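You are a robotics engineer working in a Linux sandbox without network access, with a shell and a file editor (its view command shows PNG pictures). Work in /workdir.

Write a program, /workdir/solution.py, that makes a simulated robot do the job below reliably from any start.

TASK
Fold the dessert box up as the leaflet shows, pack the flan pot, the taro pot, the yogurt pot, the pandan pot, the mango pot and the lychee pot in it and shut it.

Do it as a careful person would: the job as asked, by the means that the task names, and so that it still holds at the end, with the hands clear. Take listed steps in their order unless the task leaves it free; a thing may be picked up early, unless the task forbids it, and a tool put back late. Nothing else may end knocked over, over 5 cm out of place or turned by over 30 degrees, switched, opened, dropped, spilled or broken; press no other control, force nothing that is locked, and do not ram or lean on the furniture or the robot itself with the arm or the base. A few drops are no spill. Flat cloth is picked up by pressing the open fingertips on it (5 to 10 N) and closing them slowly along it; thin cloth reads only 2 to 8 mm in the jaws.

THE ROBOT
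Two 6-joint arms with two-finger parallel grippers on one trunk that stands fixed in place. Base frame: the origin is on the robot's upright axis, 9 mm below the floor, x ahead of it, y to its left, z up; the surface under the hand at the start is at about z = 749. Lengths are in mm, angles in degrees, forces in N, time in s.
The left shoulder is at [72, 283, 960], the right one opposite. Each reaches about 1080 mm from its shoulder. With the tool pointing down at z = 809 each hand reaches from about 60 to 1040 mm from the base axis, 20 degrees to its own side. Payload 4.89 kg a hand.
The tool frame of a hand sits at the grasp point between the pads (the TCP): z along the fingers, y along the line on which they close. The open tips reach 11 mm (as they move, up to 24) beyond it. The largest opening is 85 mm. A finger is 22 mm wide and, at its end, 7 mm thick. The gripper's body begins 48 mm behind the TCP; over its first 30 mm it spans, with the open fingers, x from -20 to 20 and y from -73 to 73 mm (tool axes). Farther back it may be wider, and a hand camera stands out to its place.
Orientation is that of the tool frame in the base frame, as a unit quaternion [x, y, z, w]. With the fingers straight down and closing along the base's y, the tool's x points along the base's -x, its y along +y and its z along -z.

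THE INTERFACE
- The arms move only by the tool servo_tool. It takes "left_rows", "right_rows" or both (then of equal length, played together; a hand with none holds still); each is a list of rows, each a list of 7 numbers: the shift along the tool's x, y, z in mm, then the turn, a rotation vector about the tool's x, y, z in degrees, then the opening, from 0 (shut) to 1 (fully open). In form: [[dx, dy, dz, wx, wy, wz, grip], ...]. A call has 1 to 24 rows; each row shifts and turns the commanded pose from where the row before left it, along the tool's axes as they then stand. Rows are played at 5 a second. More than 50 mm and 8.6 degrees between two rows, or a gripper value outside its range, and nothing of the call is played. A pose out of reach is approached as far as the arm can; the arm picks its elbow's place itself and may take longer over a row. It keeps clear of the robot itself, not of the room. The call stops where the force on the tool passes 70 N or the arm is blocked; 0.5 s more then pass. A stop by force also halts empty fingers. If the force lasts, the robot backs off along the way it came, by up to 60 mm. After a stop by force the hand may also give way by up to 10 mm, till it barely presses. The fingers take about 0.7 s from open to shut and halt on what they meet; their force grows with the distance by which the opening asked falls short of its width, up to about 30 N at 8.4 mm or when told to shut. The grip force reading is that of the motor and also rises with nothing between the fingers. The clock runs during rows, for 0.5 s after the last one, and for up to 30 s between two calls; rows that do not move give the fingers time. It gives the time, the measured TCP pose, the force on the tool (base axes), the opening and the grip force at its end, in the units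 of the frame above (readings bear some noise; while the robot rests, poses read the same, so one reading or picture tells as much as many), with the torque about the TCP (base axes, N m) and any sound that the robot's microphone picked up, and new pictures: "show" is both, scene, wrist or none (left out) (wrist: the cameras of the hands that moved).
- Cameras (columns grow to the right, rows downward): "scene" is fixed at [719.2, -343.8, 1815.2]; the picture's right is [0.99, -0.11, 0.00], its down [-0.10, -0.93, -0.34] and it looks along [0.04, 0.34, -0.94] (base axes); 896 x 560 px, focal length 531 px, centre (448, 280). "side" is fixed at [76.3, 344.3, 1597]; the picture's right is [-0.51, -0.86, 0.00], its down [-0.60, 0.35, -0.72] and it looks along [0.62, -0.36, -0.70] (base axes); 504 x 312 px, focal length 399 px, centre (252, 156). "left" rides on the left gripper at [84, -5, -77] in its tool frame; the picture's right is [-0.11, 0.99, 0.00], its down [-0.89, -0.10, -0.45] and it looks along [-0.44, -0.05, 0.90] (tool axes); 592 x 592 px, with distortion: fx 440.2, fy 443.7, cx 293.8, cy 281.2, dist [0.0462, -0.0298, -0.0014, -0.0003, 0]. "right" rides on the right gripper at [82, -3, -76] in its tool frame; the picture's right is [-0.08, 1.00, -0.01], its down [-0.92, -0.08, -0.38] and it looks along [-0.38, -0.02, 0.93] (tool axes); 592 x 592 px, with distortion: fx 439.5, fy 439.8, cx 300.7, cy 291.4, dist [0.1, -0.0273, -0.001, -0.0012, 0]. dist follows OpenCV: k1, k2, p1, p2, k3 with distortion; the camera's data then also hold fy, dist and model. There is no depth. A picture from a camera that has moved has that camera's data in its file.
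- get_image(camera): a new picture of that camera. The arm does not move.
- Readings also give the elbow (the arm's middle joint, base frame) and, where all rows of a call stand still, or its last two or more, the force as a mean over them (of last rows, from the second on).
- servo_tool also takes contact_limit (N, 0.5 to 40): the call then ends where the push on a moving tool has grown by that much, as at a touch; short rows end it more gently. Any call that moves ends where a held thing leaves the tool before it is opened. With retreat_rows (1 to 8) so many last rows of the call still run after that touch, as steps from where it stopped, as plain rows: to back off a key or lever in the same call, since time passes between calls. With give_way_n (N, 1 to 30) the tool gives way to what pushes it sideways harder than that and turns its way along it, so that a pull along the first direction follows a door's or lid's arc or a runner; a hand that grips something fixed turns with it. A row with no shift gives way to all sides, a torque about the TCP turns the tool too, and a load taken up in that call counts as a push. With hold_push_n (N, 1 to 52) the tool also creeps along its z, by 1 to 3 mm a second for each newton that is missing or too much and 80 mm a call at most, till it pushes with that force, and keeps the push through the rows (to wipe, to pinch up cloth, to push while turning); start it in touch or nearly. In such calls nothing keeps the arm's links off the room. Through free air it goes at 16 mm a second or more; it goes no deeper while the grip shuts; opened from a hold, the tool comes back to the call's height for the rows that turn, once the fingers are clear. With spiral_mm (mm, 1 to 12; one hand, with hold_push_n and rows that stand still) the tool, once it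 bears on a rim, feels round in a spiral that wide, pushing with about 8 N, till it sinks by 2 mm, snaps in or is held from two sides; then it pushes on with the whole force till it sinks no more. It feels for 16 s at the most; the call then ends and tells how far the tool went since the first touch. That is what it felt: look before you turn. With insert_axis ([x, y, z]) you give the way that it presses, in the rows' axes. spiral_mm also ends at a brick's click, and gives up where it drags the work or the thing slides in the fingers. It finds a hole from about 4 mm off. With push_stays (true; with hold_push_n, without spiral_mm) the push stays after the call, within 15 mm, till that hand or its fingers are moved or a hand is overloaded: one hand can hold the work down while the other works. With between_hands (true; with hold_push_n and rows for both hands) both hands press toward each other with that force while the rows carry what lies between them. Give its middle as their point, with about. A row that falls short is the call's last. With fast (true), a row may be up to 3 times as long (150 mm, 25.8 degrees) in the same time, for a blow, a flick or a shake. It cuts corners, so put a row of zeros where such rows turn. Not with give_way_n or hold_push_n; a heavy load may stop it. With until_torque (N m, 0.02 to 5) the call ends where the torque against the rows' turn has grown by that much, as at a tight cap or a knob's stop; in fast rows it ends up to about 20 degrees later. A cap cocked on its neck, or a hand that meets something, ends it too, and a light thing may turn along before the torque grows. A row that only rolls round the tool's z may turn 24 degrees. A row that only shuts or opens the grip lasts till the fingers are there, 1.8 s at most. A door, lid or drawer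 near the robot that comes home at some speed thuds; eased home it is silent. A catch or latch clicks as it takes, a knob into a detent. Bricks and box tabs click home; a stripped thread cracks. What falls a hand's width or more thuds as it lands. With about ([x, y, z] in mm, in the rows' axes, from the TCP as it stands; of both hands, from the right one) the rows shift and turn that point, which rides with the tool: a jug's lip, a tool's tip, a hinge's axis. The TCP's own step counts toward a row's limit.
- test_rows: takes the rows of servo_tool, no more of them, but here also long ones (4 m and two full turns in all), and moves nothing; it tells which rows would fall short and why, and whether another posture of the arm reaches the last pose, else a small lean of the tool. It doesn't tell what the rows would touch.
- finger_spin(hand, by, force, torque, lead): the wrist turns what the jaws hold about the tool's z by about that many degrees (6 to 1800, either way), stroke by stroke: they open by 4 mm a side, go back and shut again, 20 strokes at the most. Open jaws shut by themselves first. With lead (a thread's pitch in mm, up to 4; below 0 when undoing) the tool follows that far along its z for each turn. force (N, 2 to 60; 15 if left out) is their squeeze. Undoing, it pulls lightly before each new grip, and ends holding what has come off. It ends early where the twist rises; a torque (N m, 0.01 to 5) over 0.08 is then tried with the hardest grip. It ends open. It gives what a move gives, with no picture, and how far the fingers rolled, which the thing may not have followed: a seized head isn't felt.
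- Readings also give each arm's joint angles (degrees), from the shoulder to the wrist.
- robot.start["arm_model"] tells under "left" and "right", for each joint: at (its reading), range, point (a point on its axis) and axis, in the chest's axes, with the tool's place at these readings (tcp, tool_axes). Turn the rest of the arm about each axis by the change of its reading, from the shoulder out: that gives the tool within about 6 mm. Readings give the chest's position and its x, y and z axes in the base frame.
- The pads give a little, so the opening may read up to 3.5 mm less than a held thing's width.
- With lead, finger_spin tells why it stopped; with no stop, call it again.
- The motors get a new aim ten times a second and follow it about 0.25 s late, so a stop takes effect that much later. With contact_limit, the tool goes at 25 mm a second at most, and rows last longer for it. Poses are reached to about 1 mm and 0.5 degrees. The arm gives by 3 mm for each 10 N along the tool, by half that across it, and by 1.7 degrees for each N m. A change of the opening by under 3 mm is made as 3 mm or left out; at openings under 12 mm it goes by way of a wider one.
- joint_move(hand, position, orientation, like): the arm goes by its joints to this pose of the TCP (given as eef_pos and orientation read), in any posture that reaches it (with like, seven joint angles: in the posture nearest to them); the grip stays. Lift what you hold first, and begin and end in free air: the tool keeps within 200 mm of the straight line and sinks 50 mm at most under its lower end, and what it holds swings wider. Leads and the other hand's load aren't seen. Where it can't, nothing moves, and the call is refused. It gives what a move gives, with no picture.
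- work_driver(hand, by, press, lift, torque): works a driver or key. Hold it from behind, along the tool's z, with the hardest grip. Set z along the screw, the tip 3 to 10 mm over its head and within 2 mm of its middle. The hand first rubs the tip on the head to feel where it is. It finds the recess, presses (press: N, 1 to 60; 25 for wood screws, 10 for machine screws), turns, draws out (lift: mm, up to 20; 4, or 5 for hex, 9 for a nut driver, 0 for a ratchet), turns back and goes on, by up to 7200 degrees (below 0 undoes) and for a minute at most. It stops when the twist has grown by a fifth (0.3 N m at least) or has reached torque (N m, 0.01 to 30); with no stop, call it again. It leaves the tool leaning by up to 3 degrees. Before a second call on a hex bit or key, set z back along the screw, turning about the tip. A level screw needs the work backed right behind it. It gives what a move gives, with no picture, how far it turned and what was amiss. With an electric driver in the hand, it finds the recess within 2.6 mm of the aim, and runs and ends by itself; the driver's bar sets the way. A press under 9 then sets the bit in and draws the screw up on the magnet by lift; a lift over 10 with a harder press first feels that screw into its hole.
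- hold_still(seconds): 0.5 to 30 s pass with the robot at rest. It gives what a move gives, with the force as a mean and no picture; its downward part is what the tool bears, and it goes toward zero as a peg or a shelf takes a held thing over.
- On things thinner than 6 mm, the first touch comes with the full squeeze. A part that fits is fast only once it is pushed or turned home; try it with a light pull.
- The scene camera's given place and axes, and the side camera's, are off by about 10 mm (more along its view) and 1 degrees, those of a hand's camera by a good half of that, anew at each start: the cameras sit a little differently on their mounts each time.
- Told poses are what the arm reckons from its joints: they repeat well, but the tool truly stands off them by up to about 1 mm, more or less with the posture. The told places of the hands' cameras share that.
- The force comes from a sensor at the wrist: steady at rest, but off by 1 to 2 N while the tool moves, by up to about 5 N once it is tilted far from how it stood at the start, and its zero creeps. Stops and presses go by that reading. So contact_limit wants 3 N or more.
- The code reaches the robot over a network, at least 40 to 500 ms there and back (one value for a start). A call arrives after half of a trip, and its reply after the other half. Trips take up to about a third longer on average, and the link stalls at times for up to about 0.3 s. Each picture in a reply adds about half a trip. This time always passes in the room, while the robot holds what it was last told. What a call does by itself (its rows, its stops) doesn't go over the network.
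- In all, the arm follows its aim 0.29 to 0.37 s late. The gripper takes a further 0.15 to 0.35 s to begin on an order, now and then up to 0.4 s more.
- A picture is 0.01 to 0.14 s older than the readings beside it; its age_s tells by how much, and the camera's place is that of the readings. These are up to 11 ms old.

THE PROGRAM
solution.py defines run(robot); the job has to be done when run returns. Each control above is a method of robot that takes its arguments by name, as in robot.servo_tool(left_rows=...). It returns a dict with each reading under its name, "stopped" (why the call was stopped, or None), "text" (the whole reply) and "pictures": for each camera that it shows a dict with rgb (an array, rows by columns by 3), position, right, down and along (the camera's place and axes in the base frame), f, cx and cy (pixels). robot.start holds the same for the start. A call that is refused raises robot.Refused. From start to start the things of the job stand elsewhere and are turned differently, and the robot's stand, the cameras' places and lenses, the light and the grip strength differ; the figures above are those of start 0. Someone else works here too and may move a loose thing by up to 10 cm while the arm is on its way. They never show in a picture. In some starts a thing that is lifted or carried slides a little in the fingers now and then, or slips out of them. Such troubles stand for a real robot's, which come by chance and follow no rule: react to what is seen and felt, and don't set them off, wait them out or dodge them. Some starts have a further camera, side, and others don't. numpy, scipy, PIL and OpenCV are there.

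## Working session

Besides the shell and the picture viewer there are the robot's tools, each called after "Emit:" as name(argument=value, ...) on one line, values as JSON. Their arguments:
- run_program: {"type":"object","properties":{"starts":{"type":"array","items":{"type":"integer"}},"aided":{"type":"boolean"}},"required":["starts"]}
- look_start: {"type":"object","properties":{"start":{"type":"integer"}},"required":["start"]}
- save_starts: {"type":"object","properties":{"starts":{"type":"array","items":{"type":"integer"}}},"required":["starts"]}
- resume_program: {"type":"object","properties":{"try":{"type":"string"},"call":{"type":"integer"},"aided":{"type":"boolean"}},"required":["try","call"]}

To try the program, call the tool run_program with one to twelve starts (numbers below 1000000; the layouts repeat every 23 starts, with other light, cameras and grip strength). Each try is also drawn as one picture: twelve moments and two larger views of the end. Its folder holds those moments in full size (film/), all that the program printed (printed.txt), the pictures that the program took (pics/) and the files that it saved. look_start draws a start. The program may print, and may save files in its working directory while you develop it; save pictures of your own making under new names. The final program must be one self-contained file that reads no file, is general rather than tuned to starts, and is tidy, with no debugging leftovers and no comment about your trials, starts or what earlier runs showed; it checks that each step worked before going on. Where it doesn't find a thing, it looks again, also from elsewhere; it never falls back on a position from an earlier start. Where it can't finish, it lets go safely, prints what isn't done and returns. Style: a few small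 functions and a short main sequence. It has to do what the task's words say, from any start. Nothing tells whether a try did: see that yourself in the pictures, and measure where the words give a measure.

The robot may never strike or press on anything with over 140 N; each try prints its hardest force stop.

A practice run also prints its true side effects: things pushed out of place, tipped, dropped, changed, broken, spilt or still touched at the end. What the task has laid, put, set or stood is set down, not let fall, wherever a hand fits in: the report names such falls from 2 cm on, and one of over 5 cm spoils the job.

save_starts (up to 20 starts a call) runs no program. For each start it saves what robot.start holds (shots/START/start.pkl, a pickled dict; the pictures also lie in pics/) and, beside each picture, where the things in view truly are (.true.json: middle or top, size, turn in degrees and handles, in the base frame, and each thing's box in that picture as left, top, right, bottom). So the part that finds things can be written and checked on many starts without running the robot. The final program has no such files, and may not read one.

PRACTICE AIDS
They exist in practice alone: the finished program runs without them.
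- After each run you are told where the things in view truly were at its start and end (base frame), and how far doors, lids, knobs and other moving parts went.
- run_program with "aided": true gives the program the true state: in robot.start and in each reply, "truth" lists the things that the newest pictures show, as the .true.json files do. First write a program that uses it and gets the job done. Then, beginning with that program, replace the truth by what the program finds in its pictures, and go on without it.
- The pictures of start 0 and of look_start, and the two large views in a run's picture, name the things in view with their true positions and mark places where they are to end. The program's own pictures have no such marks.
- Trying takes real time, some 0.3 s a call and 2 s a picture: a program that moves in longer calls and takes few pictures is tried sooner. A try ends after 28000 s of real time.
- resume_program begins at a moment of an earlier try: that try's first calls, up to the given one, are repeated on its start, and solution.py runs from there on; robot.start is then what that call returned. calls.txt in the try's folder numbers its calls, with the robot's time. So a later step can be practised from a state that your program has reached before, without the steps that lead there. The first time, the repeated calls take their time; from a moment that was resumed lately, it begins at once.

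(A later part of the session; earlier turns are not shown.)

View /workdir/runs/065_start178/film.png

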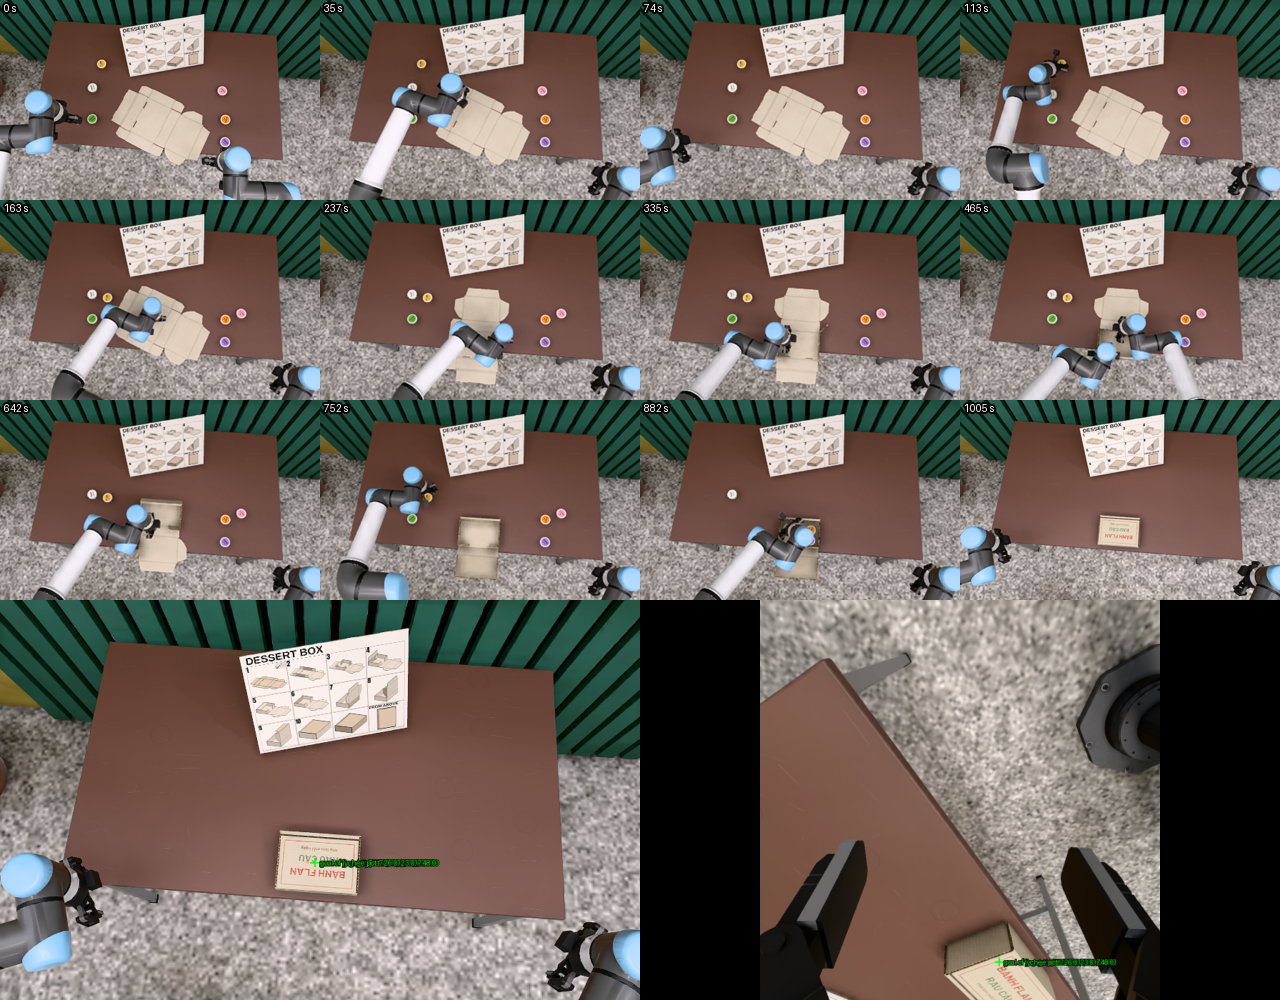

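```bash
cd /workdir && cat dev/mont.py | head -20; python3 dev/mont.py tmp/end065.png 4 400 $(for d in runs/065_*; do ls $d/pics/*.png | tail -1; done); for d in runs/065_*; do echo "${d: -3} $(ls $d/pics/*.png | sed -E 's/.*_(.).*\.png/\1/' | tr -d '\n')"; done; cmp solution.py runs/065_start178/solution.py && echo same
```

```text
import sys, cv2, numpy as np, os
# mont.py out cols width files...
out, cols, w = sys.argv[1], int(sys.argv[2]), int(sys.argv[3])
ims=[]
for f in sys.argv[4:]:
    crop=None
    if ':' in f: f,c=f.split(':'); crop=list(map(int,c.split(',')))
    im=cv2.imread(f)
    if crop: im=im[crop[1]:crop[3],crop[0]:crop[2]]
    s=w/im.shape[1]
    im=cv2.resize(im,None,fx=s,fy=s,interpolation=cv2.INTER_AREA if s<1 else cv2.INTER_CUBIC)
    im=cv2.resize(im,(w,im.shape[0]))
    cv2.putText(im,os.path.basename(f)[:-4],(3,14),0,0.5,(0,0,255),1)
    ims.append(im)
rows=[]
for i in range(0,len(ims),cols):
    r=ims[i:i+cols]; h=max(x.shape[0] for x in r)
    r=[np.pad(x,((0,h-x.shape[0]),(0,0),(0,0))) for x in r]+[np.zeros((h,w,3),np.uint8)]*(cols-len(r))
    rows.append(np.hstack(r))
cv2.imwrite(out,np.vstack(rows))
172 lrsslrlrlrlrlrlllrrrrrrlrlrlrlrlrlrlrlrrrlllrlrlrlrr
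173 lrsslrlrlrlrlrlllrrrlrlrlrlrlrlrlrlrrlrlrlrlrlrlrrrrlllrlrlrlrr
174 lrsslrlrlrlrlrrrrlllllllrlrlrlrlrlrlrlrrrlllrlrlrlrr
175 lrsslrlrlrlrlrrrrlllllllrlrlrlrlrlrlrlrrrlllrlrlrlrr
176 lrsslrlrlrlrlrrrrlllrlrlrlrlrlrlrlrlrrrlllrlrlrlrr
177 lrsslrlrlrlrlrrrrlllllrlrlrlrlrlrlrlrlrrrlllrlrlrlrr
178 lrsslrlrlrlrlrlllrrrllrlrlrlrlrlrlrlrrrlllrlrlrlrl
179 lrsslrlrlrlrlrlllrrrlrlrlrlrlrlrlrllrlrlrlrlrlrlrrrlllrlrlrlrl
180 lrsslrlrlrlrlrlllrrrllrrrlrlrlrlrlrlrlrlrlrlrrrlllrlrlrlrl
181 lrsslrlrlrlrlrlllrrrrrlrlrlrlrlrlrlrrrlllrlrlrlrl
182 lrsslrlrlrlrlrrrrlllllrlrlrlrlrlrlrlrlrlrlrlrlrrrrlllrlrlrlrr
183 lrsslrlrlrlrlrrrrllllrrrlrlrlrlrlrlrlrrrlllrlrlrlrr
same
```

View /workdir/tmp/end065.png

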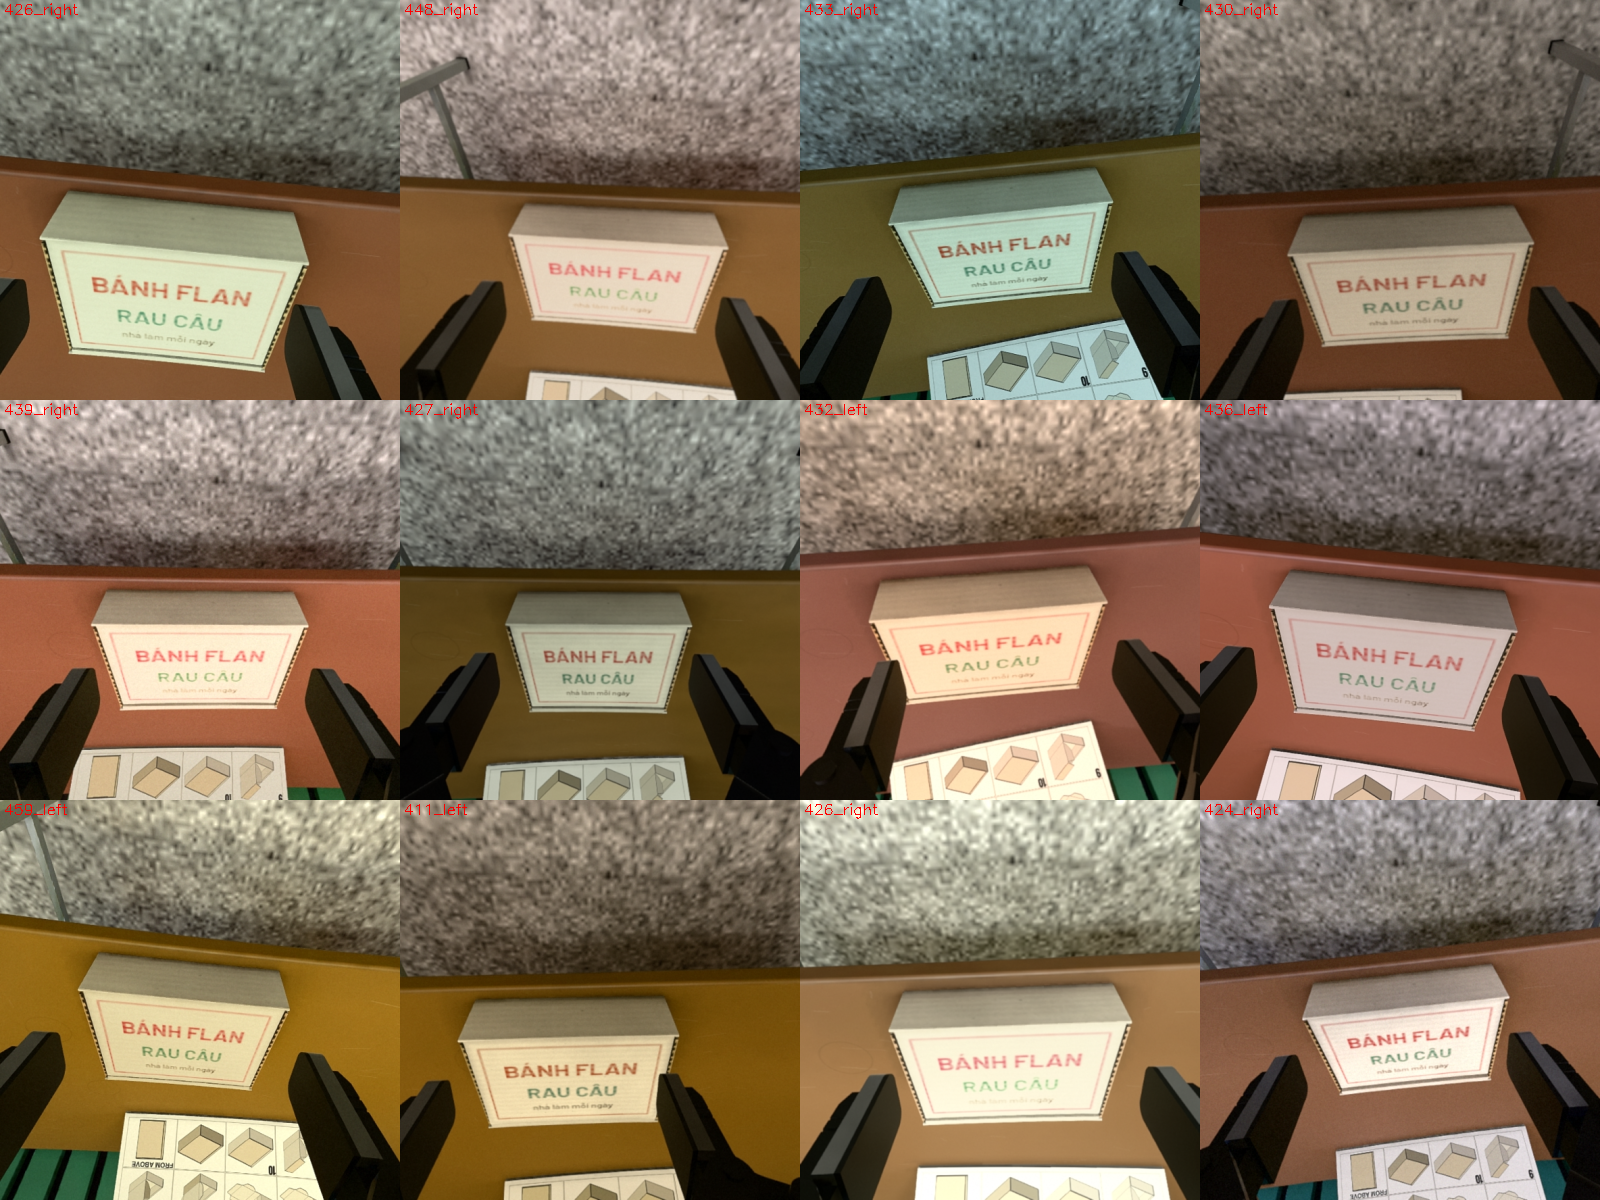

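Emit:
run_program(starts=[184,185,186,187,188,189,190,191,192,193,194])

```text
start 184: the program ran to its end; ended at 957 s after 375 calls; force stops 0; side effects: none; picture: runs/066_start184/film.png
truly, at the start (base frame, mm): dessert box middle [788.0, 55.0, 751.0], turned -161.0 degrees; flan pot middle [696.0, -315.0, 761.0], turned 78.0 degrees; dessert box inside top [789.0, 54.0, 752.0], turned -161.0 degrees; taro pot middle [584.0, 251.0, 761.0], turned 36.0 degrees; yogurt pot middle [782.0, 470.0, 761.0], turned -134.0 degrees; pandan pot middle [647.0, 366.0, 761.0], turned -178.0 degrees; mango pot middle [830.0, -280.0, 761.0], turned 77.0 degrees; lychee pot middle [931.0, -279.0, 761.0], turned 177.0 degrees; dessert box right front ear middle [630.0, 111.0, 751.0], turned to -0.0 degrees (shut 90.0, open 0.0); dessert box inner wall middle [738.0, 205.0, 751.0], turned to -0.0 degrees (shut 90.0, open 0.0); dessert box right lid wing middle [737.0, -171.0, 751.0], turned to 0.0 degrees (shut 90.0, open 0.0); dessert box wall top middle [747.0, 178.0, 751.0], turned to -0.0 degrees (shut 90.0, open 0.0); dessert box right back ear middle [695.0, -81.0, 751.0], turned to 0.0 degrees (shut 90.0, open 0.0); dessert box front wall middle [756.0, 150.0, 751.0], turned to -0.0 degrees (shut 90.0, open 0.0); dessert box right side middle [663.0, 13.0, 751.0], turned to 0.0 degrees (shut 90.0, open 0.0); dessert box lid middle [850.0, -130.0, 751.0], turned to -0.0 degrees (shut 90.0, open 0.0)
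truly, at the end (base frame, mm): dessert box middle [682.0, 1.0, 751.0], turned 99.0 degrees; flan pot middle [660.0, -60.0, 764.0], turned -68.0 degrees; dessert box inside top [681.0, 1.0, 752.0], turned 99.0 degrees; taro pot middle [696.0, 57.0, 764.0], turned 46.0 degrees; yogurt pot middle [643.0, 49.0, 764.0], turned -134.0 degrees; pandan pot middle [702.0, 4.0, 764.0], turned -178.0 degrees; mango pot middle [655.0, -6.0, 764.0], turned 62.0 degrees; lychee pot middle [712.0, -50.0, 764.0], turned 173.0 degrees
truly, parts that move: dessert box right front ear turns from 90 (shut) to 0 (open) degrees: -0 at the start, -77 to 172 on the way, 89.6 at the end; dessert box inner wall turns from 90 (shut) to 0 (open) degrees: -0 at the start, -0 to 106.2 on the way, 88.7 at the end; dessert box right lid wing turns from 90 (shut) to 0 (open) degrees: 0 at the start, 0 to 161.4 on the way, 94.2 at the end; dessert box wall top turns from 90 (shut) to 0 (open) degrees: -0 at the start, -0 to 98.3 on the way, 90.5 at the end; dessert box right back ear turns from 90 (shut) to 0 (open) degrees: 0 at the start, -77.1 to 172 on the way, 89.7 at the end; dessert box front wall turns from 90 (shut) to 0 (open) degrees: -0 at the start, -1 to 90.7 on the way, 89.5 at the end; dessert box right side turns from 90 (shut) to 0 (open) degrees: 0 at the start, 0 to 160.4 on the way, 90.6 at the end; dessert box lid turns from 90 (shut) to 0 (open) degrees: -0 at the start, -0.3 to 91 on the way, 91 at the end

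start 185: the program ran to its end; ended at 866 s after 362 calls; force stops 0; side effects: none; picture: runs/066_start185/film.png
truly, at the start (base frame, mm): dessert box middle [782.0, 123.0, 739.0], turned -173.0 degrees; flan pot middle [639.0, 277.0, 749.0], turned -100.0 degrees; dessert box inside top [782.0, 121.0, 741.0], turned -173.0 degrees; taro pot middle [1025.0, -379.0, 749.0], turned -112.0 degrees; yogurt pot middle [721.0, -250.0, 749.0], turned 166.0 degrees; pandan pot middle [694.0, 408.0, 749.0], turned 22.0 degrees; mango pot middle [825.0, -269.0, 749.0], turned -137.0 degrees; lychee pot middle [841.0, 520.0, 749.0], turned -162.0 degrees; dessert box right front ear middle [641.0, 207.0, 739.0], turned to -0.0 degrees (shut 90.0, open 0.0); dessert box right lid wing middle [689.0, -91.0, 739.0], turned to 0.0 degrees (shut 90.0, open 0.0); dessert box inner wall middle [762.0, 285.0, 739.0], turned to -0.0 degrees (shut 90.0, open 0.0); dessert box wall top middle [766.0, 254.0, 739.0], turned to -0.0 degrees (shut 90.0, open 0.0); dessert box right back ear middle [666.0, 8.0, 739.0], turned to 0.0 degrees (shut 90.0, open 0.0); dessert box front wall middle [770.0, 224.0, 739.0], turned to -0.0 degrees (shut 90.0, open 0.0); dessert box right side middle [653.0, 107.0, 739.0], turned to 0.0 degrees (shut 90.0, open 0.0); dessert box lid middle [806.0, -73.0, 739.0], turned to -0.0 degrees (shut 90.0, open 0.0)
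truly, at the end (base frame, mm): dessert box middle [704.0, 72.0, 739.0], turned 98.0 degrees; flan pot middle [726.0, 74.0, 752.0], turned -104.0 degrees; dessert box inside top [702.0, 72.0, 741.0], turned 98.0 degrees; taro pot middle [679.0, 7.0, 752.0], turned -131.0 degrees; yogurt pot middle [672.0, 66.0, 752.0], turned 23.0 degrees; pandan pot middle [663.0, 125.0, 752.0], turned 21.0 degrees; mango pot middle [736.0, 14.0, 752.0], turned -136.0 degrees; lychee pot middle [719.0, 132.0, 752.0], turned -162.0 degrees; dessert box right lid wing middle [686.0, 169.0, 774.0], turned to 89.1 degrees (shut 90.0, open 0.0); dessert box right side middle [690.0, 173.0, 767.0], turned to 90.4 degrees (shut 90.0, open 0.0); dessert box right back ear middle [624.0, 135.0, 767.0], turned to 89.9 degrees (shut 90.0, open 0.0)
truly, parts that move: dessert box right front ear turns from 90 (shut) to 0 (open) degrees: -0 at the start, -74.9 to 172 on the way, 89.6 at the end; dessert box right lid wing turns from 90 (shut) to 0 (open) degrees: 0 at the start, 0 to 153.9 on the way, 89.1 at the end; dessert box inner wall turns from 90 (shut) to 0 (open) degrees: -0 at the start, -0 to 108.8 on the way, 90.5 at the end; dessert box wall top turns from 90 (shut) to 0 (open) degrees: -0 at the start, -0 to 98.4 on the way, 88.7 at the end; dessert box right back ear turns from 90 (shut) to 0 (open) degrees: 0 at the start, -74.7 to 172 on the way, 89.9 at the end; dessert box front wall turns from 90 (shut) to 0 (open) degrees: -0 at the start, -0.2 to 90.9 on the way, 89.5 at the end; dessert box right side turns from 90 (shut) to 0 (open) degrees: 0 at the start, 0 to 159.9 on the way, 90.4 at the end; dessert box lid turns from 90 (shut) to 0 (open) degrees: -0 at the start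, -0.3 to 92 on the way, 92 at the end

start 186: the program ran to its end; ended at 914 s after 397 calls; force stops 0; side effects: none; picture: runs/066_start186/film.png
truly, at the start (base frame, mm): dessert box middle [802.0, 145.0, 735.0], turned 179.0 degrees; flan pot middle [1027.0, -151.0, 745.0], turned 78.0 degrees; dessert box inside top [802.0, 143.0, 736.0], turned 179.0 degrees; taro pot middle [597.0, 230.0, 745.0], turned 138.0 degrees; yogurt pot middle [773.0, -315.0, 745.0], turned 5.0 degrees; pandan pot middle [817.0, 434.0, 745.0], turned 109.0 degrees; mango pot middle [635.0, 329.0, 745.0], turned 144.0 degrees; lychee pot middle [979.0, -259.0, 745.0], turned 134.0 degrees; dessert box right front ear middle [668.0, 255.0, 735.0], turned to -0.0 degrees (shut 90.0, open 0.0); dessert box right lid wing middle [676.0, -70.0, 735.0], turned to 0.0 degrees (shut 90.0, open 0.0); dessert box inner wall middle [804.0, 318.0, 735.0], turned to -0.0 degrees (shut 90.0, open 0.0); dessert box wall top middle [803.0, 286.0, 735.0], turned to -0.0 degrees (shut 90.0, open 0.0); dessert box front wall middle [803.0, 254.0, 735.0], turned to -0.0 degrees (shut 90.0, open 0.0); dessert box right back ear middle [666.0, 40.0, 735.0], turned to 0.0 degrees (shut 90.0, open 0.0); dessert box lid flap middle [799.0, -167.0, 735.0], turned to 0.0 degrees (shut 90.0, open 0.0); dessert box lid middle [800.0, -68.0, 735.0], turned to 0.0 degrees (shut 90.0, open 0.0)
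truly, at the end (base frame, mm): dessert box middle [679.0, 67.0, 735.0], turned 104.0 degrees; flan pot middle [711.0, 20.0, 748.0], turned 72.0 degrees; dessert box inside top [677.0, 66.0, 736.0], turned 104.0 degrees; taro pot middle [640.0, 111.0, 748.0], turned 151.0 degrees; yogurt pot middle [653.0, 59.0, 748.0], turned 6.0 degrees; pandan pot middle [688.0, 122.0, 748.0], turned 105.0 degrees; mango pot middle [700.0, 73.0, 748.0], turned 122.0 degrees; lychee pot middle [662.0, 10.0, 748.0], turned 111.0 degrees; dessert box right side middle [654.0, 169.0, 764.0], turned to 90.5 degrees (shut 90.0, open 0.0); dessert box right lid wing middle [652.0, 164.0, 770.0], turned to 92.0 degrees (shut 90.0, open 0.0); dessert box right back ear middle [586.0, 122.0, 763.0], turned to 89.5 degrees (shut 90.0, open 0.0); dessert box right front ear middle [736.0, 157.0, 763.0], turned to 89.6 degrees (shut 90.0, open 0.0)
truly, parts that move: dessert box right front ear turns from 90 (shut) to 0 (open) degrees: -0 at the start, -70.2 to 172 on the way, 89.6 at the end; dessert box right lid wing turns from 90 (shut) to 0 (open) degrees: 0 at the start, 0 to 158.9 on the way, 92 at the end; dessert box inner wall turns from 90 (shut) to 0 (open) degrees: -0 at the start, -0 to 109.4 on the way, 88.8 at the end; dessert box wall top turns from 90 (shut) to 0 (open) degrees: -0 at the start, -0 to 98.7 on the way, 90.5 at the end; dessert box front wall turns from 90 (shut) to 0 (open) degrees: -0 at the start, -0.1 to 91.2 on the way, 89.5 at the end; dessert box right back ear turns from 90 (shut) to 0 (open) degrees: 0 at the start, -70 to 172 on the way, 89.5 at the end; dessert box lid flap turns from 90 (shut) to 0 (open) degrees: 0 at the start, -1.4 to 108.6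 on the way, 87.6 at the end; dessert box lid turns from 90 (shut) to 0 (open) degrees: 0 at the start, -0.6 to 92.2 on the way, 92.2 at the end

start 187: the program ran to its end; ended at 931 s after 412 calls; force stops 0; side effects: none; picture: runs/066_start187/film.png
truly, at the start (base frame, mm): dessert box middle [770.0, -167.0, 732.0], turned 149.0 degrees; flan pot middle [987.0, 59.0, 743.0], turned -45.0 degrees; dessert box inside top [769.0, -168.0, 734.0], turned 149.0 degrees; taro pot middle [612.0, -479.0, 743.0], turned 172.0 degrees; yogurt pot middle [722.0, -590.0, 743.0], turned -42.0 degrees; pandan pot middle [1018.0, -624.0, 743.0], turned 13.0 degrees; mango pot middle [793.0, 104.0, 743.0], turned 131.0 degrees; lychee pot middle [817.0, 231.0, 743.0], turned -162.0 degrees; dessert box lid flap middle [614.0, -427.0, 732.0], turned to 0.0 degrees (shut 90.0, open 0.0); dessert box lid middle [664.0, -344.0, 732.0], turned to -0.0 degrees (shut 90.0, open 0.0); dessert box left lid wing middle [755.0, -403.0, 732.0], turned to 0.0 degrees (shut 90.0, open 0.0); dessert box right lid wing middle [569.0, -291.0, 732.0], turned to 0.0 degrees (shut 90.0, open 0.0); dessert box right front ear middle [721.0, -15.0, 732.0], turned to -0.0 degrees (shut 90.0, open 0.0); dessert box back wall middle [715.0, -258.0, 732.0], turned to -0.0 degrees (shut 90.0, open 0.0); dessert box left back ear middle [818.0, -319.0, 732.0], turned to 0.0 degrees (shut 90.0, open 0.0); dessert box right back ear middle [613.0, -196.0, 732.0], turned to 0.0 degrees (shut 90.0, open 0.0)
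truly, at the end (base frame, mm): dessert box middle [746.0, -46.0, 732.0], turned 79.0 degrees; flan pot middle [778.0, 4.0, 746.0], turned -38.0 degrees; dessert box inside top [744.0, -46.0, 734.0], turned 79.0 degrees; taro pot middle [717.0, -40.0, 746.0], turned 38.0 degrees; yogurt pot middle [759.0, -104.0, 746.0], turned -43.0 degrees; pandan pot middle [705.0, -93.0, 746.0], turned -11.0 degrees; mango pot middle [726.0, 14.0, 746.0], turned 149.0 degrees; lychee pot middle [769.0, -50.0, 746.0], turned 115.0 degrees
truly, parts that move: dessert box lid flap turns from 90 (shut) to 0 (open) degrees: 0 at the start, -1 to 107.4 on the way, 86 at the end; dessert box lid turns from 90 (shut) to 0 (open) degrees: -0 at the start, -0.4 to 93.7 on the way, 93.7 at the end; dessert box left lid wing turns from 90 (shut) to 0 (open) degrees: 0 at the start, 0 to 159.9 on the way, 91.9 at the end; dessert box right lid wing turns from 90 (shut) to 0 (open) degrees: 0 at the start, 0 to 158.5 on the way, 91.2 at the end; dessert box right front ear turns from 90 (shut) to 0 (open) degrees: -0 at the start, -77.9 to 172 on the way, 89.6 at the end; dessert box back wall turns from 90 (shut) to 0 (open) degrees: -0 at the start, -0.2 to 90.5 on the way, 87.6 at the end; dessert box left back ear turns from 90 (shut) to 0 (open) degrees: 0 at the start, -41.9 to 172 on the way, 89.5 at the end; dessert box right back ear turns from 90 (shut) to 0 (open) degrees: 0 at the start, -77.7 to 172 on the way, 89.5 at the end

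start 188: the program ran to its end; ended at 884 s after 382 calls; force stops 0; side effects: none; picture: runs/066_start188/film.png
truly, at the start (base frame, mm): dessert box middle [808.0, 219.0, 738.0], turned 176.0 degrees; flan pot middle [979.0, -1.0, 749.0], turned -74.0 degrees; dessert box inside top [808.0, 218.0, 740.0], turned 176.0 degrees; taro pot middle [907.0, -181.0, 749.0], turned -3.0 degrees; yogurt pot middle [706.0, -175.0, 749.0], turned -139.0 degrees; pandan pot middle [795.0, 634.0, 749.0], turned -113.0 degrees; mango pot middle [686.0, 625.0, 749.0], turned -157.0 degrees; lychee pot middle [871.0, 536.0, 749.0], turned 86.0 degrees; dessert box right front ear middle [689.0, 333.0, 738.0], turned to -0.0 degrees (shut 90.0, open 0.0); dessert box right side middle [680.0, 229.0, 738.0], turned to 0.0 degrees (shut 90.0, open 0.0); dessert box right back ear middle [672.0, 128.0, 738.0], turned to 0.0 degrees (shut 90.0, open 0.0); dessert box right lid wing middle [675.0, 27.0, 738.0], turned to 0.0 degrees (shut 90.0, open 0.0); dessert box front wall middle [816.0, 321.0, 738.0], turned to -0.0 degrees (shut 90.0, open 0.0); dessert box wall top middle [819.0, 350.0, 738.0], turned to -0.0 degrees (shut 90.0, open 0.0); dessert box inner wall middle [821.0, 378.0, 738.0], turned to -0.0 degrees (shut 90.0, open 0.0); dessert box lid flap middle [785.0, -72.0, 738.0], turned to 0.0 degrees (shut 90.0, open 0.0)
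truly, at the end (base frame, mm): dessert box middle [688.0, 118.0, 738.0], turned 100.0 degrees; flan pot middle [660.0, 113.0, 752.0], turned -58.0 degrees; dessert box inside top [687.0, 118.0, 740.0], turned 100.0 degrees; taro pot middle [668.0, 60.0, 752.0], turned -35.0 degrees; yogurt pot middle [719.0, 68.0, 752.0], turned -145.0 degrees; pandan pot middle [701.0, 175.0, 752.0], turned -116.0 degrees; mango pot middle [711.0, 120.0, 752.0], turned -156.0 degrees; lychee pot middle [649.0, 167.0, 752.0], turned 108.0 degrees; dessert box right side middle [670.0, 220.0, 764.0], turned to 90.4 degrees (shut 90.0, open 0.0); dessert box right lid wing middle [667.0, 213.0, 770.0], turned to 94.2 degrees (shut 90.0, open 0.0); dessert box right back ear middle [603.0, 179.0, 764.0], turned to 89.5 degrees (shut 90.0, open 0.0); dessert box right front ear middle [748.0, 202.0, 764.0], turned to 89.6 degrees (shut 90.0, open 0.0); dessert box lid middle [681.0, 117.0, 789.0], turned to 92.7 degrees (shut 90.0, open 0.0); dessert box back wall middle [612.0, 105.0, 764.0], turned to 87.5 degrees (shut 90.0, open 0.0)
truly, parts that move: dessert box right front ear turns from 90 (shut) to 0 (open) degrees: -0 at the start, -77.7 to 172 on the way, 89.6 at the end; dessert box right side turns from 90 (shut) to 0 (open) degrees: 0 at the start, 0 to 160.6 on the way, 90.4 at the end; dessert box right back ear turns from 90 (shut) to 0 (open) degrees: 0 at the start, -77.5 to 172 on the way, 89.5 at the end; dessert box right lid wing turns from 90 (shut) to 0 (open) degrees: 0 at the start, 0 to 163.2 on the way, 94.2 at the end; dessert box front wall turns from 90 (shut) to 0 (open) degrees: -0 at the start, -0.5 to 90.6 on the way, 89.4 at the end; dessert box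 wall top turns from 90 (shut) to 0 (open) degrees: -0 at the start, -0 to 98.2 on the way, 89.3 at the end; dessert box inner wall turns from 90 (shut) to 0 (open) degrees: -0 at the start, -0 to 105.1 on the way, 89.9 at the end; dessert box lid flap turns from 90 (shut) to 0 (open) degrees: 0 at the start, -1.4 to 103.7 on the way, 87 at the end

start 189: the program ran to its end; ended at 896 s after 381 calls; force stops 0; side effects: none; picture: runs/066_start189/film.png
truly, at the start (base frame, mm): dessert box middle [745.0, 86.0, 749.0], turned -179.0 degrees; flan pot middle [864.0, 311.0, 759.0], turned 110.0 degrees; dessert box inside top [745.0, 84.0, 750.0], turned -179.0 degrees; taro pot middle [1004.0, -367.0, 759.0], turned 124.0 degrees; yogurt pot middle [767.0, 504.0, 759.0], turned -109.0 degrees; pandan pot middle [782.0, -376.0, 759.0], turned 27.0 degrees; mango pot middle [740.0, -295.0, 759.0], turned -49.0 degrees; lychee pot middle [705.0, 376.0, 759.0], turned 24.0 degrees; dessert box inner wall middle [743.0, 252.0, 749.0], turned to -0.0 degrees (shut 90.0, open 0.0); dessert box wall top middle [743.0, 220.0, 749.0], turned to -0.0 degrees (shut 90.0, open 0.0); dessert box right front ear middle [616.0, 184.0, 749.0], turned to -0.0 degrees (shut 90.0, open 0.0); dessert box front wall middle [744.0, 188.0, 749.0], turned to -0.0 degrees (shut 90.0, open 0.0); dessert box right lid wing middle [631.0, -118.0, 749.0], turned to 0.0 degrees (shut 90.0, open 0.0); dessert box lid flap middle [748.0, -205.0, 749.0], turned to 0.0 degrees (shut 90.0, open 0.0); dessert box right side middle [617.0, 85.0, 749.0], turned to -0.0 degrees (shut 90.0, open 0.0); dessert box lid middle [747.0, -113.0, 749.0], turned to -0.0 degrees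 (shut 90.0, open 0.0)
truly, at the end (base frame, mm): dessert box middle [711.0, 27.0, 749.0], turned 98.0 degrees; flan pot middle [671.0, 79.0, 762.0], turned 144.0 degrees; dessert box inside top [709.0, 27.0, 750.0], turned 98.0 degrees; taro pot middle [679.0, 24.0, 762.0], turned 125.0 degrees; yogurt pot middle [724.0, 87.0, 762.0], turned -109.0 degrees; pandan pot middle [684.0, -35.0, 762.0], turned 21.0 degrees; mango pot middle [740.0, -26.0, 762.0], turned -52.0 degrees; lychee pot middle [735.0, 31.0, 762.0], turned 26.0 degrees; dessert box right side middle [696.0, 124.0, 778.0], turned to 90.4 degrees (shut 90.0, open 0.0); dessert box right lid wing middle [693.0, 119.0, 784.0], turned to 92.2 degrees (shut 90.0, open 0.0)
truly, parts that move: dessert box inner wall turns from 90 (shut) to 0 (open) degrees: -0 at the start, -0 to 104.2 on the way, 90.6 at the end; dessert box wall top turns from 90 (shut) to 0 (open) degrees: -0 at the start, -0 to 98.4 on the way, 88.6 at the end; dessert box right front ear turns from 90 (shut) to 0 (open) degrees: -0 at the start, -75.6 to 172 on the way, 89.6 at the end; dessert box front wall turns from 90 (shut) to 0 (open) degrees: -0 at the start, -0.1 to 91.1 on the way, 89.5 at the end; dessert box right lid wing turns from 90 (shut) to 0 (open) degrees: 0 at the start, 0 to 158.8 on the way, 92.2 at the end; dessert box lid flap turns from 90 (shut) to 0 (open) degrees: 0 at the start, -0.9 to 104.7 on the way, 87.6 at the end; dessert box right side turns from 90 (shut) to 0 (open) degrees: -0 at the start, -0 to 160.2 on the way, 90.4 at the end; dessert box lid turns from 90 (shut) to 0 (open) degrees: -0 at the start, -0.3 to 92.2 on the way, 92.2 at the end

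start 190: the program ran to its end; ended at 949 s after 396 calls; force stops 0; side effects: none; picture: runs/066_start190/film.png
truly, at the start (base frame, mm): dessert box middle [746.0, -188.0, 745.0], turned 177.0 degrees; flan pot middle [769.0, 230.0, 757.0], turned 7.0 degrees; dessert box inside top [746.0, -190.0, 747.0], turned 177.0 degrees; taro pot middle [601.0, -584.0, 757.0], turned -51.0 degrees; yogurt pot middle [764.0, -659.0, 757.0], turned -78.0 degrees; pandan pot middle [664.0, -696.0, 757.0], turned 151.0 degrees; mango pot middle [966.0, -10.0, 757.0], turned -22.0 degrees; lychee pot middle [828.0, 85.0, 757.0], turned 46.0 degrees; dessert box right lid wing middle [621.0, -391.0, 745.0], turned to 0.0 degrees (shut 90.0, open 0.0); dessert box right back ear middle [616.0, -287.0, 745.0], turned to 0.0 degrees (shut 90.0, open 0.0); dessert box right front ear middle [627.0, -76.0, 745.0], turned to -0.0 degrees (shut 90.0, open 0.0); dessert box lid middle [735.0, -394.0, 745.0], turned to 0.0 degrees (shut 90.0, open 0.0); dessert box lid flap middle [730.0, -490.0, 745.0], turned to 0.0 degrees (shut 90.0, open 0.0); dessert box inner wall middle [755.0, -25.0, 745.0], turned to -0.0 degrees (shut 90.0, open 0.0); dessert box back wall middle [741.0, -294.0, 745.0], turned to -0.0 degrees (shut 90.0, open 0.0); dessert box wall top middle [753.0, -54.0, 745.0], turned to -0.0 degrees (shut 90.0, open 0.0)
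truly, at the end (base frame, mm): dessert box middle [730.0, -80.0, 745.0], turned 76.0 degrees; flan pot middle [766.0, -32.0, 760.0], turned 73.0 degrees; dessert box inside top [729.0, -80.0, 747.0], turned 76.0 degrees; taro pot middle [683.0, -128.0, 760.0], turned -53.0 degrees; yogurt pot middle [736.0, -139.0, 760.0], turned -78.0 degrees; pandan pot middle [701.0, -72.0, 760.0], turned -135.0 degrees; mango pot middle [713.0, -17.0, 760.0], turned 14.0 degrees; lychee pot middle [751.0, -87.0, 760.0], turned 35.0 degrees; dessert box left side middle [706.0, -176.0, 771.0], turned to 90.2 degrees (shut 90.0, open 0.0); dessert box left lid wing middle [703.0, -170.0, 777.0], turned to 92.3 degrees (shut 90.0, open 0.0); dessert box left back ear middle [639.0, -129.0, 771.0], turned to 89.8 degrees (shut 90.0, open 0.0)
truly, parts that move: dessert box right lid wing turns from 90 (shut) to 0 (open) degrees: 0 at the start, 0 to 159.3 on the way, 92.4 at the end; dessert box right back ear turns from 90 (shut) to 0 (open) degrees: 0 at the start, -77 to 172 on the way, 89.8 at the end; dessert box right front ear turns from 90 (shut) to 0 (open) degrees: -0 at the start, -76.8 to 172 on the way, 89.6 at the end; dessert box lid turns from 90 (shut) to 0 (open) degrees: 0 at the start, -0.5 to 93.1 on the way, 93.1 at the end; dessert box lid flap turns from 90 (shut) to 0 (open) degrees: 0 at the start, -0.5 to 104.5 on the way, 86.7 at the end; dessert box inner wall turns from 90 (shut) to 0 (open) degrees: -0 at the start, -0 to 107.7 on the way, 91 at the end; dessert box back wall turns from 90 (shut) to 0 (open) degrees: -0 at the start, -0.2 to 90.6 on the way, 87.6 at the end; dessert box wall top turns from 90 (shut) to 0 (open) degrees: -0 at the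 start, -0 to 98 on the way, 88.2 at the end

start 191: the program ran to its end; ended at 926 s after 389 calls; force stops 0; side effects: none; picture: runs/066_start191/film.png
truly, at the start (base frame, mm): dessert box middle [762.0, 18.0, 735.0], turned 169.0 degrees; flan pot middle [697.0, -361.0, 745.0], turned -146.0 degrees; dessert box inside top [762.0, 16.0, 737.0], turned 169.0 degrees; taro pot middle [836.0, 301.0, 745.0], turned 54.0 degrees; yogurt pot middle [984.0, 250.0, 745.0], turned -53.0 degrees; pandan pot middle [939.0, -393.0, 745.0], turned 134.0 degrees; mango pot middle [666.0, 263.0, 745.0], turned -154.0 degrees; lychee pot middle [1020.0, -211.0, 745.0], turned -120.0 degrees; dessert box right front ear middle [655.0, 150.0, 735.0], turned to -0.0 degrees (shut 90.0, open 0.0); dessert box lid flap middle [703.0, -279.0, 735.0], turned to 0.0 degrees (shut 90.0, open 0.0); dessert box right lid wing middle [603.0, -164.0, 735.0], turned to 0.0 degrees (shut 90.0, open 0.0); dessert box inner wall middle [794.0, 177.0, 735.0], turned to -0.0 degrees (shut 90.0, open 0.0); dessert box right side middle [633.0, 43.0, 735.0], turned to 0.0 degrees (shut 90.0, open 0.0); dessert box wall top middle [788.0, 149.0, 735.0], turned to -0.0 degrees (shut 90.0, open 0.0); dessert box front wall middle [783.0, 121.0, 735.0], turned to -0.0 degrees (shut 90.0, open 0.0); dessert box lid middle [721.0, -185.0, 735.0], turned to 0.0 degrees (shut 90.0, open 0.0)
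truly, at the end (base frame, mm): dessert box middle [664.0, -31.0, 735.0], turned 90.0 degrees; flan pot middle [684.0, -82.0, 748.0], turned -147.0 degrees; dessert box inside top [662.0, -31.0, 737.0], turned 90.0 degrees; yogurt pot middle [637.0, 24.0, 748.0], turned -18.0 degrees; pandan pot middle [638.0, -30.0, 748.0], turned 162.0 degrees; mango pot middle [687.0, 23.0, 748.0], turned -157.0 degrees; lychee pot middle [634.0, -81.0, 748.0], turned -159.0 degrees; dessert box left side middle [664.0, -136.0, 761.0], turned to 90.3 degrees (shut 90.0, open 0.0); dessert box left lid wing middle [659.0, -132.0, 766.0], turned to 91.8 degrees (shut 90.0, open 0.0); dessert box left back ear middle [586.0, -108.0, 760.0], turned to 89.5 degrees (shut 90.0, open 0.0)
truly, parts that move: dessert box right front ear turns from 90 (shut) to 0 (open) degrees: -0 at the start, -77.5 to 172 on the way, 89.6 at the end; dessert box lid flap turns from 90 (shut) to 0 (open) degrees: 0 at the start, -0.6 to 107.4 on the way, 86.8 at the end; dessert box right lid wing turns from 90 (shut) to 0 (open) degrees: 0 at the start, 0 to 158.7 on the way, 91.5 at the end; dessert box inner wall turns from 90 (shut) to 0 (open) degrees: -0 at the start, -0 to 109.1 on the way, 87.5 at the end; dessert box right side turns from 90 (shut) to 0 (open) degrees: 0 at the start, 0 to 160.5 on the way, 90.6 at the end; dessert box wall top turns from 90 (shut) to 0 (open) degrees: -0 at the start, -0 to 98.9 on the way, 91.6 at the end; dessert box front wall turns from 90 (shut) to 0 (open) degrees: -0 at the start, -0.6 to 91.7 on the way, 89.4 at the end; dessert box lid turns from 90 (shut) to 0 (open) degrees: 0 at the start, -0.5 to 92.9 on the way, 92.9 at the end

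start 192: the program ran to its end; ended at 902 s after 374 calls; force stops 0; side effects: none; picture: runs/066_start192/film.png
truly, at the start (base frame, mm): dessert box middle [794.0, 6.0, 737.0], turned -166.0 degrees; flan pot middle [833.0, -483.0, 747.0], turned 159.0 degrees; dessert box inside top [795.0, 4.0, 739.0], turned -166.0 degrees; taro pot middle [919.0, -401.0, 747.0], turned 70.0 degrees; yogurt pot middle [765.0, 305.0, 747.0], turned 95.0 degrees; pandan pot middle [939.0, 282.0, 747.0], turned 81.0 degrees; mango pot middle [758.0, -396.0, 747.0], turned 13.0 degrees; lychee pot middle [902.0, 429.0, 747.0], turned -77.0 degrees; dessert box right lid wing middle [729.0, -231.0, 737.0], turned to 0.0 degrees (shut 90.0, open 0.0); dessert box right back ear middle [691.0, -127.0, 737.0], turned to 0.0 degrees (shut 90.0, open 0.0); dessert box lid flap middle [870.0, -292.0, 737.0], turned to -0.0 degrees (shut 90.0, open 0.0); dessert box inner wall middle [752.0, 174.0, 737.0], turned to -0.0 degrees (shut 90.0, open 0.0); dessert box lid middle [846.0, -198.0, 737.0], turned to -0.0 degrees (shut 90.0, open 0.0); dessert box wall top middle [760.0, 142.0, 737.0], turned to -0.0 degrees (shut 90.0, open 0.0); dessert box front wall middle [768.0, 110.0, 737.0], turned to -0.0 degrees (shut 90.0, open 0.0); dessert box right front ear middle [640.0, 75.0, 737.0], turned to -0.0 degrees (shut 90.0, open 0.0)
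truly, at the end (base frame, mm): dessert box middle [708.0, -35.0, 737.0], turned 87.0 degrees; flan pot middle [729.0, -93.0, 750.0], turned 161.0 degrees; dessert box inside top [707.0, -35.0, 739.0], turned 87.0 degrees; taro pot middle [680.0, -33.0, 750.0], turned 76.0 degrees; yogurt pot middle [735.0, 21.0, 750.0], turned 97.0 degrees; pandan pot middle [681.0, 24.0, 750.0], turned 112.0 degrees; mango pot middle [674.0, -91.0, 750.0], turned -2.0 degrees; lychee pot middle [735.0, -36.0, 750.0], turned -76.0 degrees; dessert box left side middle [703.0, -138.0, 767.0], turned to 90.5 degrees (shut 90.0, open 0.0); dessert box left lid wing middle [700.0, -132.0, 773.0], turned to 92.6 degrees (shut 90.0, open 0.0); dessert box left back ear middle [630.0, -105.0, 767.0], turned to 89.5 degrees (shut 90.0, open 0.0)
truly, parts that move: dessert box right lid wing turns from 90 (shut) to 0 (open) degrees: 0 at the start, 0 to 159.1 on the way, 92.3 at the end; dessert box right back ear turns from 90 (shut) to 0 (open) degrees: 0 at the start, -73.4 to 172 on the way, 89.5 at the end; dessert box lid flap turns from 90 (shut) to 0 (open) degrees: -0 at the start, -1 to 104.3 on the way, 87 at the end; dessert box inner wall turns from 90 (shut) to 0 (open) degrees: -0 at the start, -0 to 100.3 on the way, 91.1 at the end; dessert box lid turns from 90 (shut) to 0 (open) degrees: -0 at the start, -0.5 to 92.9 on the way, 92.9 at the end; dessert box wall top turns from 90 (shut) to 0 (open) degrees: -0 at the start, -0 to 98.5 on the way, 88.2 at the end; dessert box front wall turns from 90 (shut) to 0 (open) degrees: -0 at the start, -0.2 to 91.3 on the way, 89.5 at the end; dessert box right front ear turns from 90 (shut) to 0 (open) degrees: -0 at the start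, -73.7 to 172 on the way, 89.6 at the end

start 193: the program ran to its end; ended at 942 s after 396 calls; force stops 0; side effects: none; picture: runs/066_start193/film.png
truly, at the start (base frame, mm): dessert box middle [759.0, 36.0, 740.0], turned -168.0 degrees; flan pot middle [1024.0, 144.0, 749.0], turned 68.0 degrees; dessert box inside top [760.0, 34.0, 741.0], turned -168.0 degrees; taro pot middle [798.0, 301.0, 749.0], turned -170.0 degrees; yogurt pot middle [997.0, 246.0, 749.0], turned 138.0 degrees; pandan pot middle [754.0, -338.0, 749.0], turned 14.0 degrees; mango pot middle [739.0, -410.0, 749.0], turned -19.0 degrees; lychee pot middle [763.0, -521.0, 749.0], turned 128.0 degrees; dessert box right lid wing middle [686.0, -202.0, 740.0], turned to 0.0 degrees (shut 90.0, open 0.0); dessert box lid flap middle [825.0, -270.0, 740.0], turned to -0.0 degrees (shut 90.0, open 0.0); dessert box lid middle [804.0, -172.0, 740.0], turned to 0.0 degrees (shut 90.0, open 0.0); dessert box right back ear middle [651.0, -95.0, 740.0], turned to 0.0 degrees (shut 90.0, open 0.0); dessert box inner wall middle [722.0, 208.0, 740.0], turned to -0.0 degrees (shut 90.0, open 0.0); dessert box wall top middle [729.0, 176.0, 740.0], turned to -0.0 degrees (shut 90.0, open 0.0); dessert box right front ear middle [606.0, 112.0, 740.0], turned to -0.0 degrees (shut 90.0, open 0.0); dessert box front wall middle [736.0, 143.0, 740.0], turned to -0.0 degrees (shut 90.0, open 0.0)
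truly, at the end (base frame, mm): dessert box middle [666.0, -21.0, 740.0], turned 86.0 degrees; flan pot middle [694.0, 32.0, 752.0], turned 81.0 degrees; dessert box inside top [664.0, -21.0, 741.0], turned 86.0 degrees; taro pot middle [689.0, -21.0, 752.0], turned -170.0 degrees; yogurt pot middle [643.0, 36.0, 752.0], turned 169.0 degrees; pandan pot middle [683.0, -76.0, 752.0], turned 12.0 degrees; mango pot middle [631.0, -71.0, 752.0], turned -20.0 degrees; lychee pot middle [639.0, -18.0, 752.0], turned 126.0 degrees; dessert box left lid wing middle [656.0, -120.0, 777.0], turned to 88.4 degrees (shut 90.0, open 0.0); dessert box left side middle [660.0, -124.0, 770.0], turned to 90.4 degrees (shut 90.0, open 0.0)
truly, parts that move: dessert box right lid wing turns from 90 (shut) to 0 (open) degrees: 0 at the start, 0 to 159.3 on the way, 92.2 at the end; dessert box lid flap turns from 90 (shut) to 0 (open) degrees: -0 at the start, -0.9 to 105.2 on the way, 87.5 at the end; dessert box lid turns from 90 (shut) to 0 (open) degrees: 0 at the start, -0.6 to 92.3 on the way, 92.3 at the end; dessert box right back ear turns from 90 (shut) to 0 (open) degrees: 0 at the start, -72.2 to 172 on the way, 89.5 at the end; dessert box inner wall turns from 90 (shut) to 0 (open) degrees: -0 at the start, -0 to 108.8 on the way, 89.4 at the end; dessert box wall top turns from 90 (shut) to 0 (open) degrees: -0 at the start, -0 to 98.5 on the way, 90 at the end; dessert box right front ear turns from 90 (shut) to 0 (open) degrees: -0 at the start, -72.5 to 172 on the way, 89.6 at the end; dessert box front wall turns from 90 (shut) to 0 (open) degrees: -0 at the start, -2 to 91.4 on the way, 89.5 at the end

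start 194: the program ran to its end; ended at 883 s after 372 calls; force stops 0; side effects: none; picture: runs/066_start194/film.png
truly, at the start (base frame, mm): dessert box middle [769.0, -149.0, 738.0], turned -158.0 degrees; flan pot middle [607.0, -624.0, 748.0], turned 92.0 degrees; dessert box inside top [770.0, -151.0, 739.0], turned -158.0 degrees; taro pot middle [928.0, -476.0, 748.0], turned -148.0 degrees; yogurt pot middle [671.0, -476.0, 748.0], turned 21.0 degrees; pandan pot middle [1030.0, 162.0, 748.0], turned -51.0 degrees; mango pot middle [822.0, 188.0, 748.0], turned -121.0 degrees; lychee pot middle [776.0, 263.0, 748.0], turned 32.0 degrees; dessert box inner wall middle [707.0, 5.0, 738.0], turned to -0.0 degrees (shut 90.0, open 0.0); dessert box right lid wing middle [741.0, -387.0, 738.0], turned to 0.0 degrees (shut 90.0, open 0.0); dessert box wall top middle [718.0, -23.0, 738.0], turned to -0.0 degrees (shut 90.0, open 0.0); dessert box right back ear middle [692.0, -294.0, 738.0], turned to 0.0 degrees (shut 90.0, open 0.0); dessert box front wall middle [729.0, -50.0, 738.0], turned to -0.0 degrees (shut 90.0, open 0.0); dessert box right front ear middle [612.0, -98.0, 738.0], turned to -0.0 degrees (shut 90.0, open 0.0); dessert box right side middle [652.0, -196.0, 738.0], turned to 0.0 degrees (shut 90.0, open 0.0); dessert box left front ear middle [846.0, -3.0, 738.0], turned to -0.0 degrees (shut 90.0, open 0.0)
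truly, at the end (base frame, mm): dessert box middle [694.0, -110.0, 738.0], turned 75.0 degrees; flan pot middle [665.0, -103.0, 751.0], turned 93.0 degrees; dessert box inside top [692.0, -110.0, 739.0], turned 75.0 degrees; taro pot middle [699.0, -167.0, 751.0], turned -155.0 degrees; yogurt pot middle [650.0, -153.0, 751.0], turned 21.0 degrees; pandan pot middle [714.0, -117.0, 751.0], turned -92.0 degrees; mango pot middle [728.0, -67.0, 751.0], turned -161.0 degrees; lychee pot middle [678.0, -52.0, 751.0], turned 29.0 degrees; dessert box left side middle [668.0, -206.0, 764.0], turned to 90.7 degrees (shut 90.0, open 0.0); dessert box left lid wing middle [665.0, -200.0, 770.0], turned to 92.8 degrees (shut 90.0, open 0.0); dessert box left back ear middle [602.0, -158.0, 764.0], turned to 89.5 degrees (shut 90.0, open 0.0); dessert box left front ear middle [749.0, -197.0, 764.0], turned to 89.6 degrees (shut 90.0, open 0.0); dessert box lid middle [687.0, -108.0, 790.0], turned to 92.9 degrees (shut 90.0, open 0.0)
truly, parts that move: dessert box inner wall turns from 90 (shut) to 0 (open) degrees: -0 at the start, -0 to 109.4 on the way, 88.6 at the end; dessert box right lid wing turns from 90 (shut) to 0 (open) degrees: 0 at the start, 0 to 159.1 on the way, 91.9 at the end; dessert box wall top turns from 90 (shut) to 0 (open) degrees: -0 at the start, -0 to 98.7 on the way, 90.7 at the end; dessert box right back ear turns from 90 (shut) to 0 (open) degrees: 0 at the start, -78 to 172 on the way, 89.5 at the end; dessert box front wall turns from 90 (shut) to 0 (open) degrees: -0 at the start, -0.5 to 90.6 on the way, 89.5 at the end; dessert box right front ear turns from 90 (shut) to 0 (open) degrees: -0 at the start, -78.3 to 172 on the way, 89.6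 at the end; dessert box right side turns from 90 (shut) to 0 (open) degrees: 0 at the start, 0 to 160.8 on the way, 90.5 at the end; dessert box left front ear turns from 90 (shut) to 0 (open) degrees: -0 at the start, -77.3 to 172 on the way, 89.6 at the end
```

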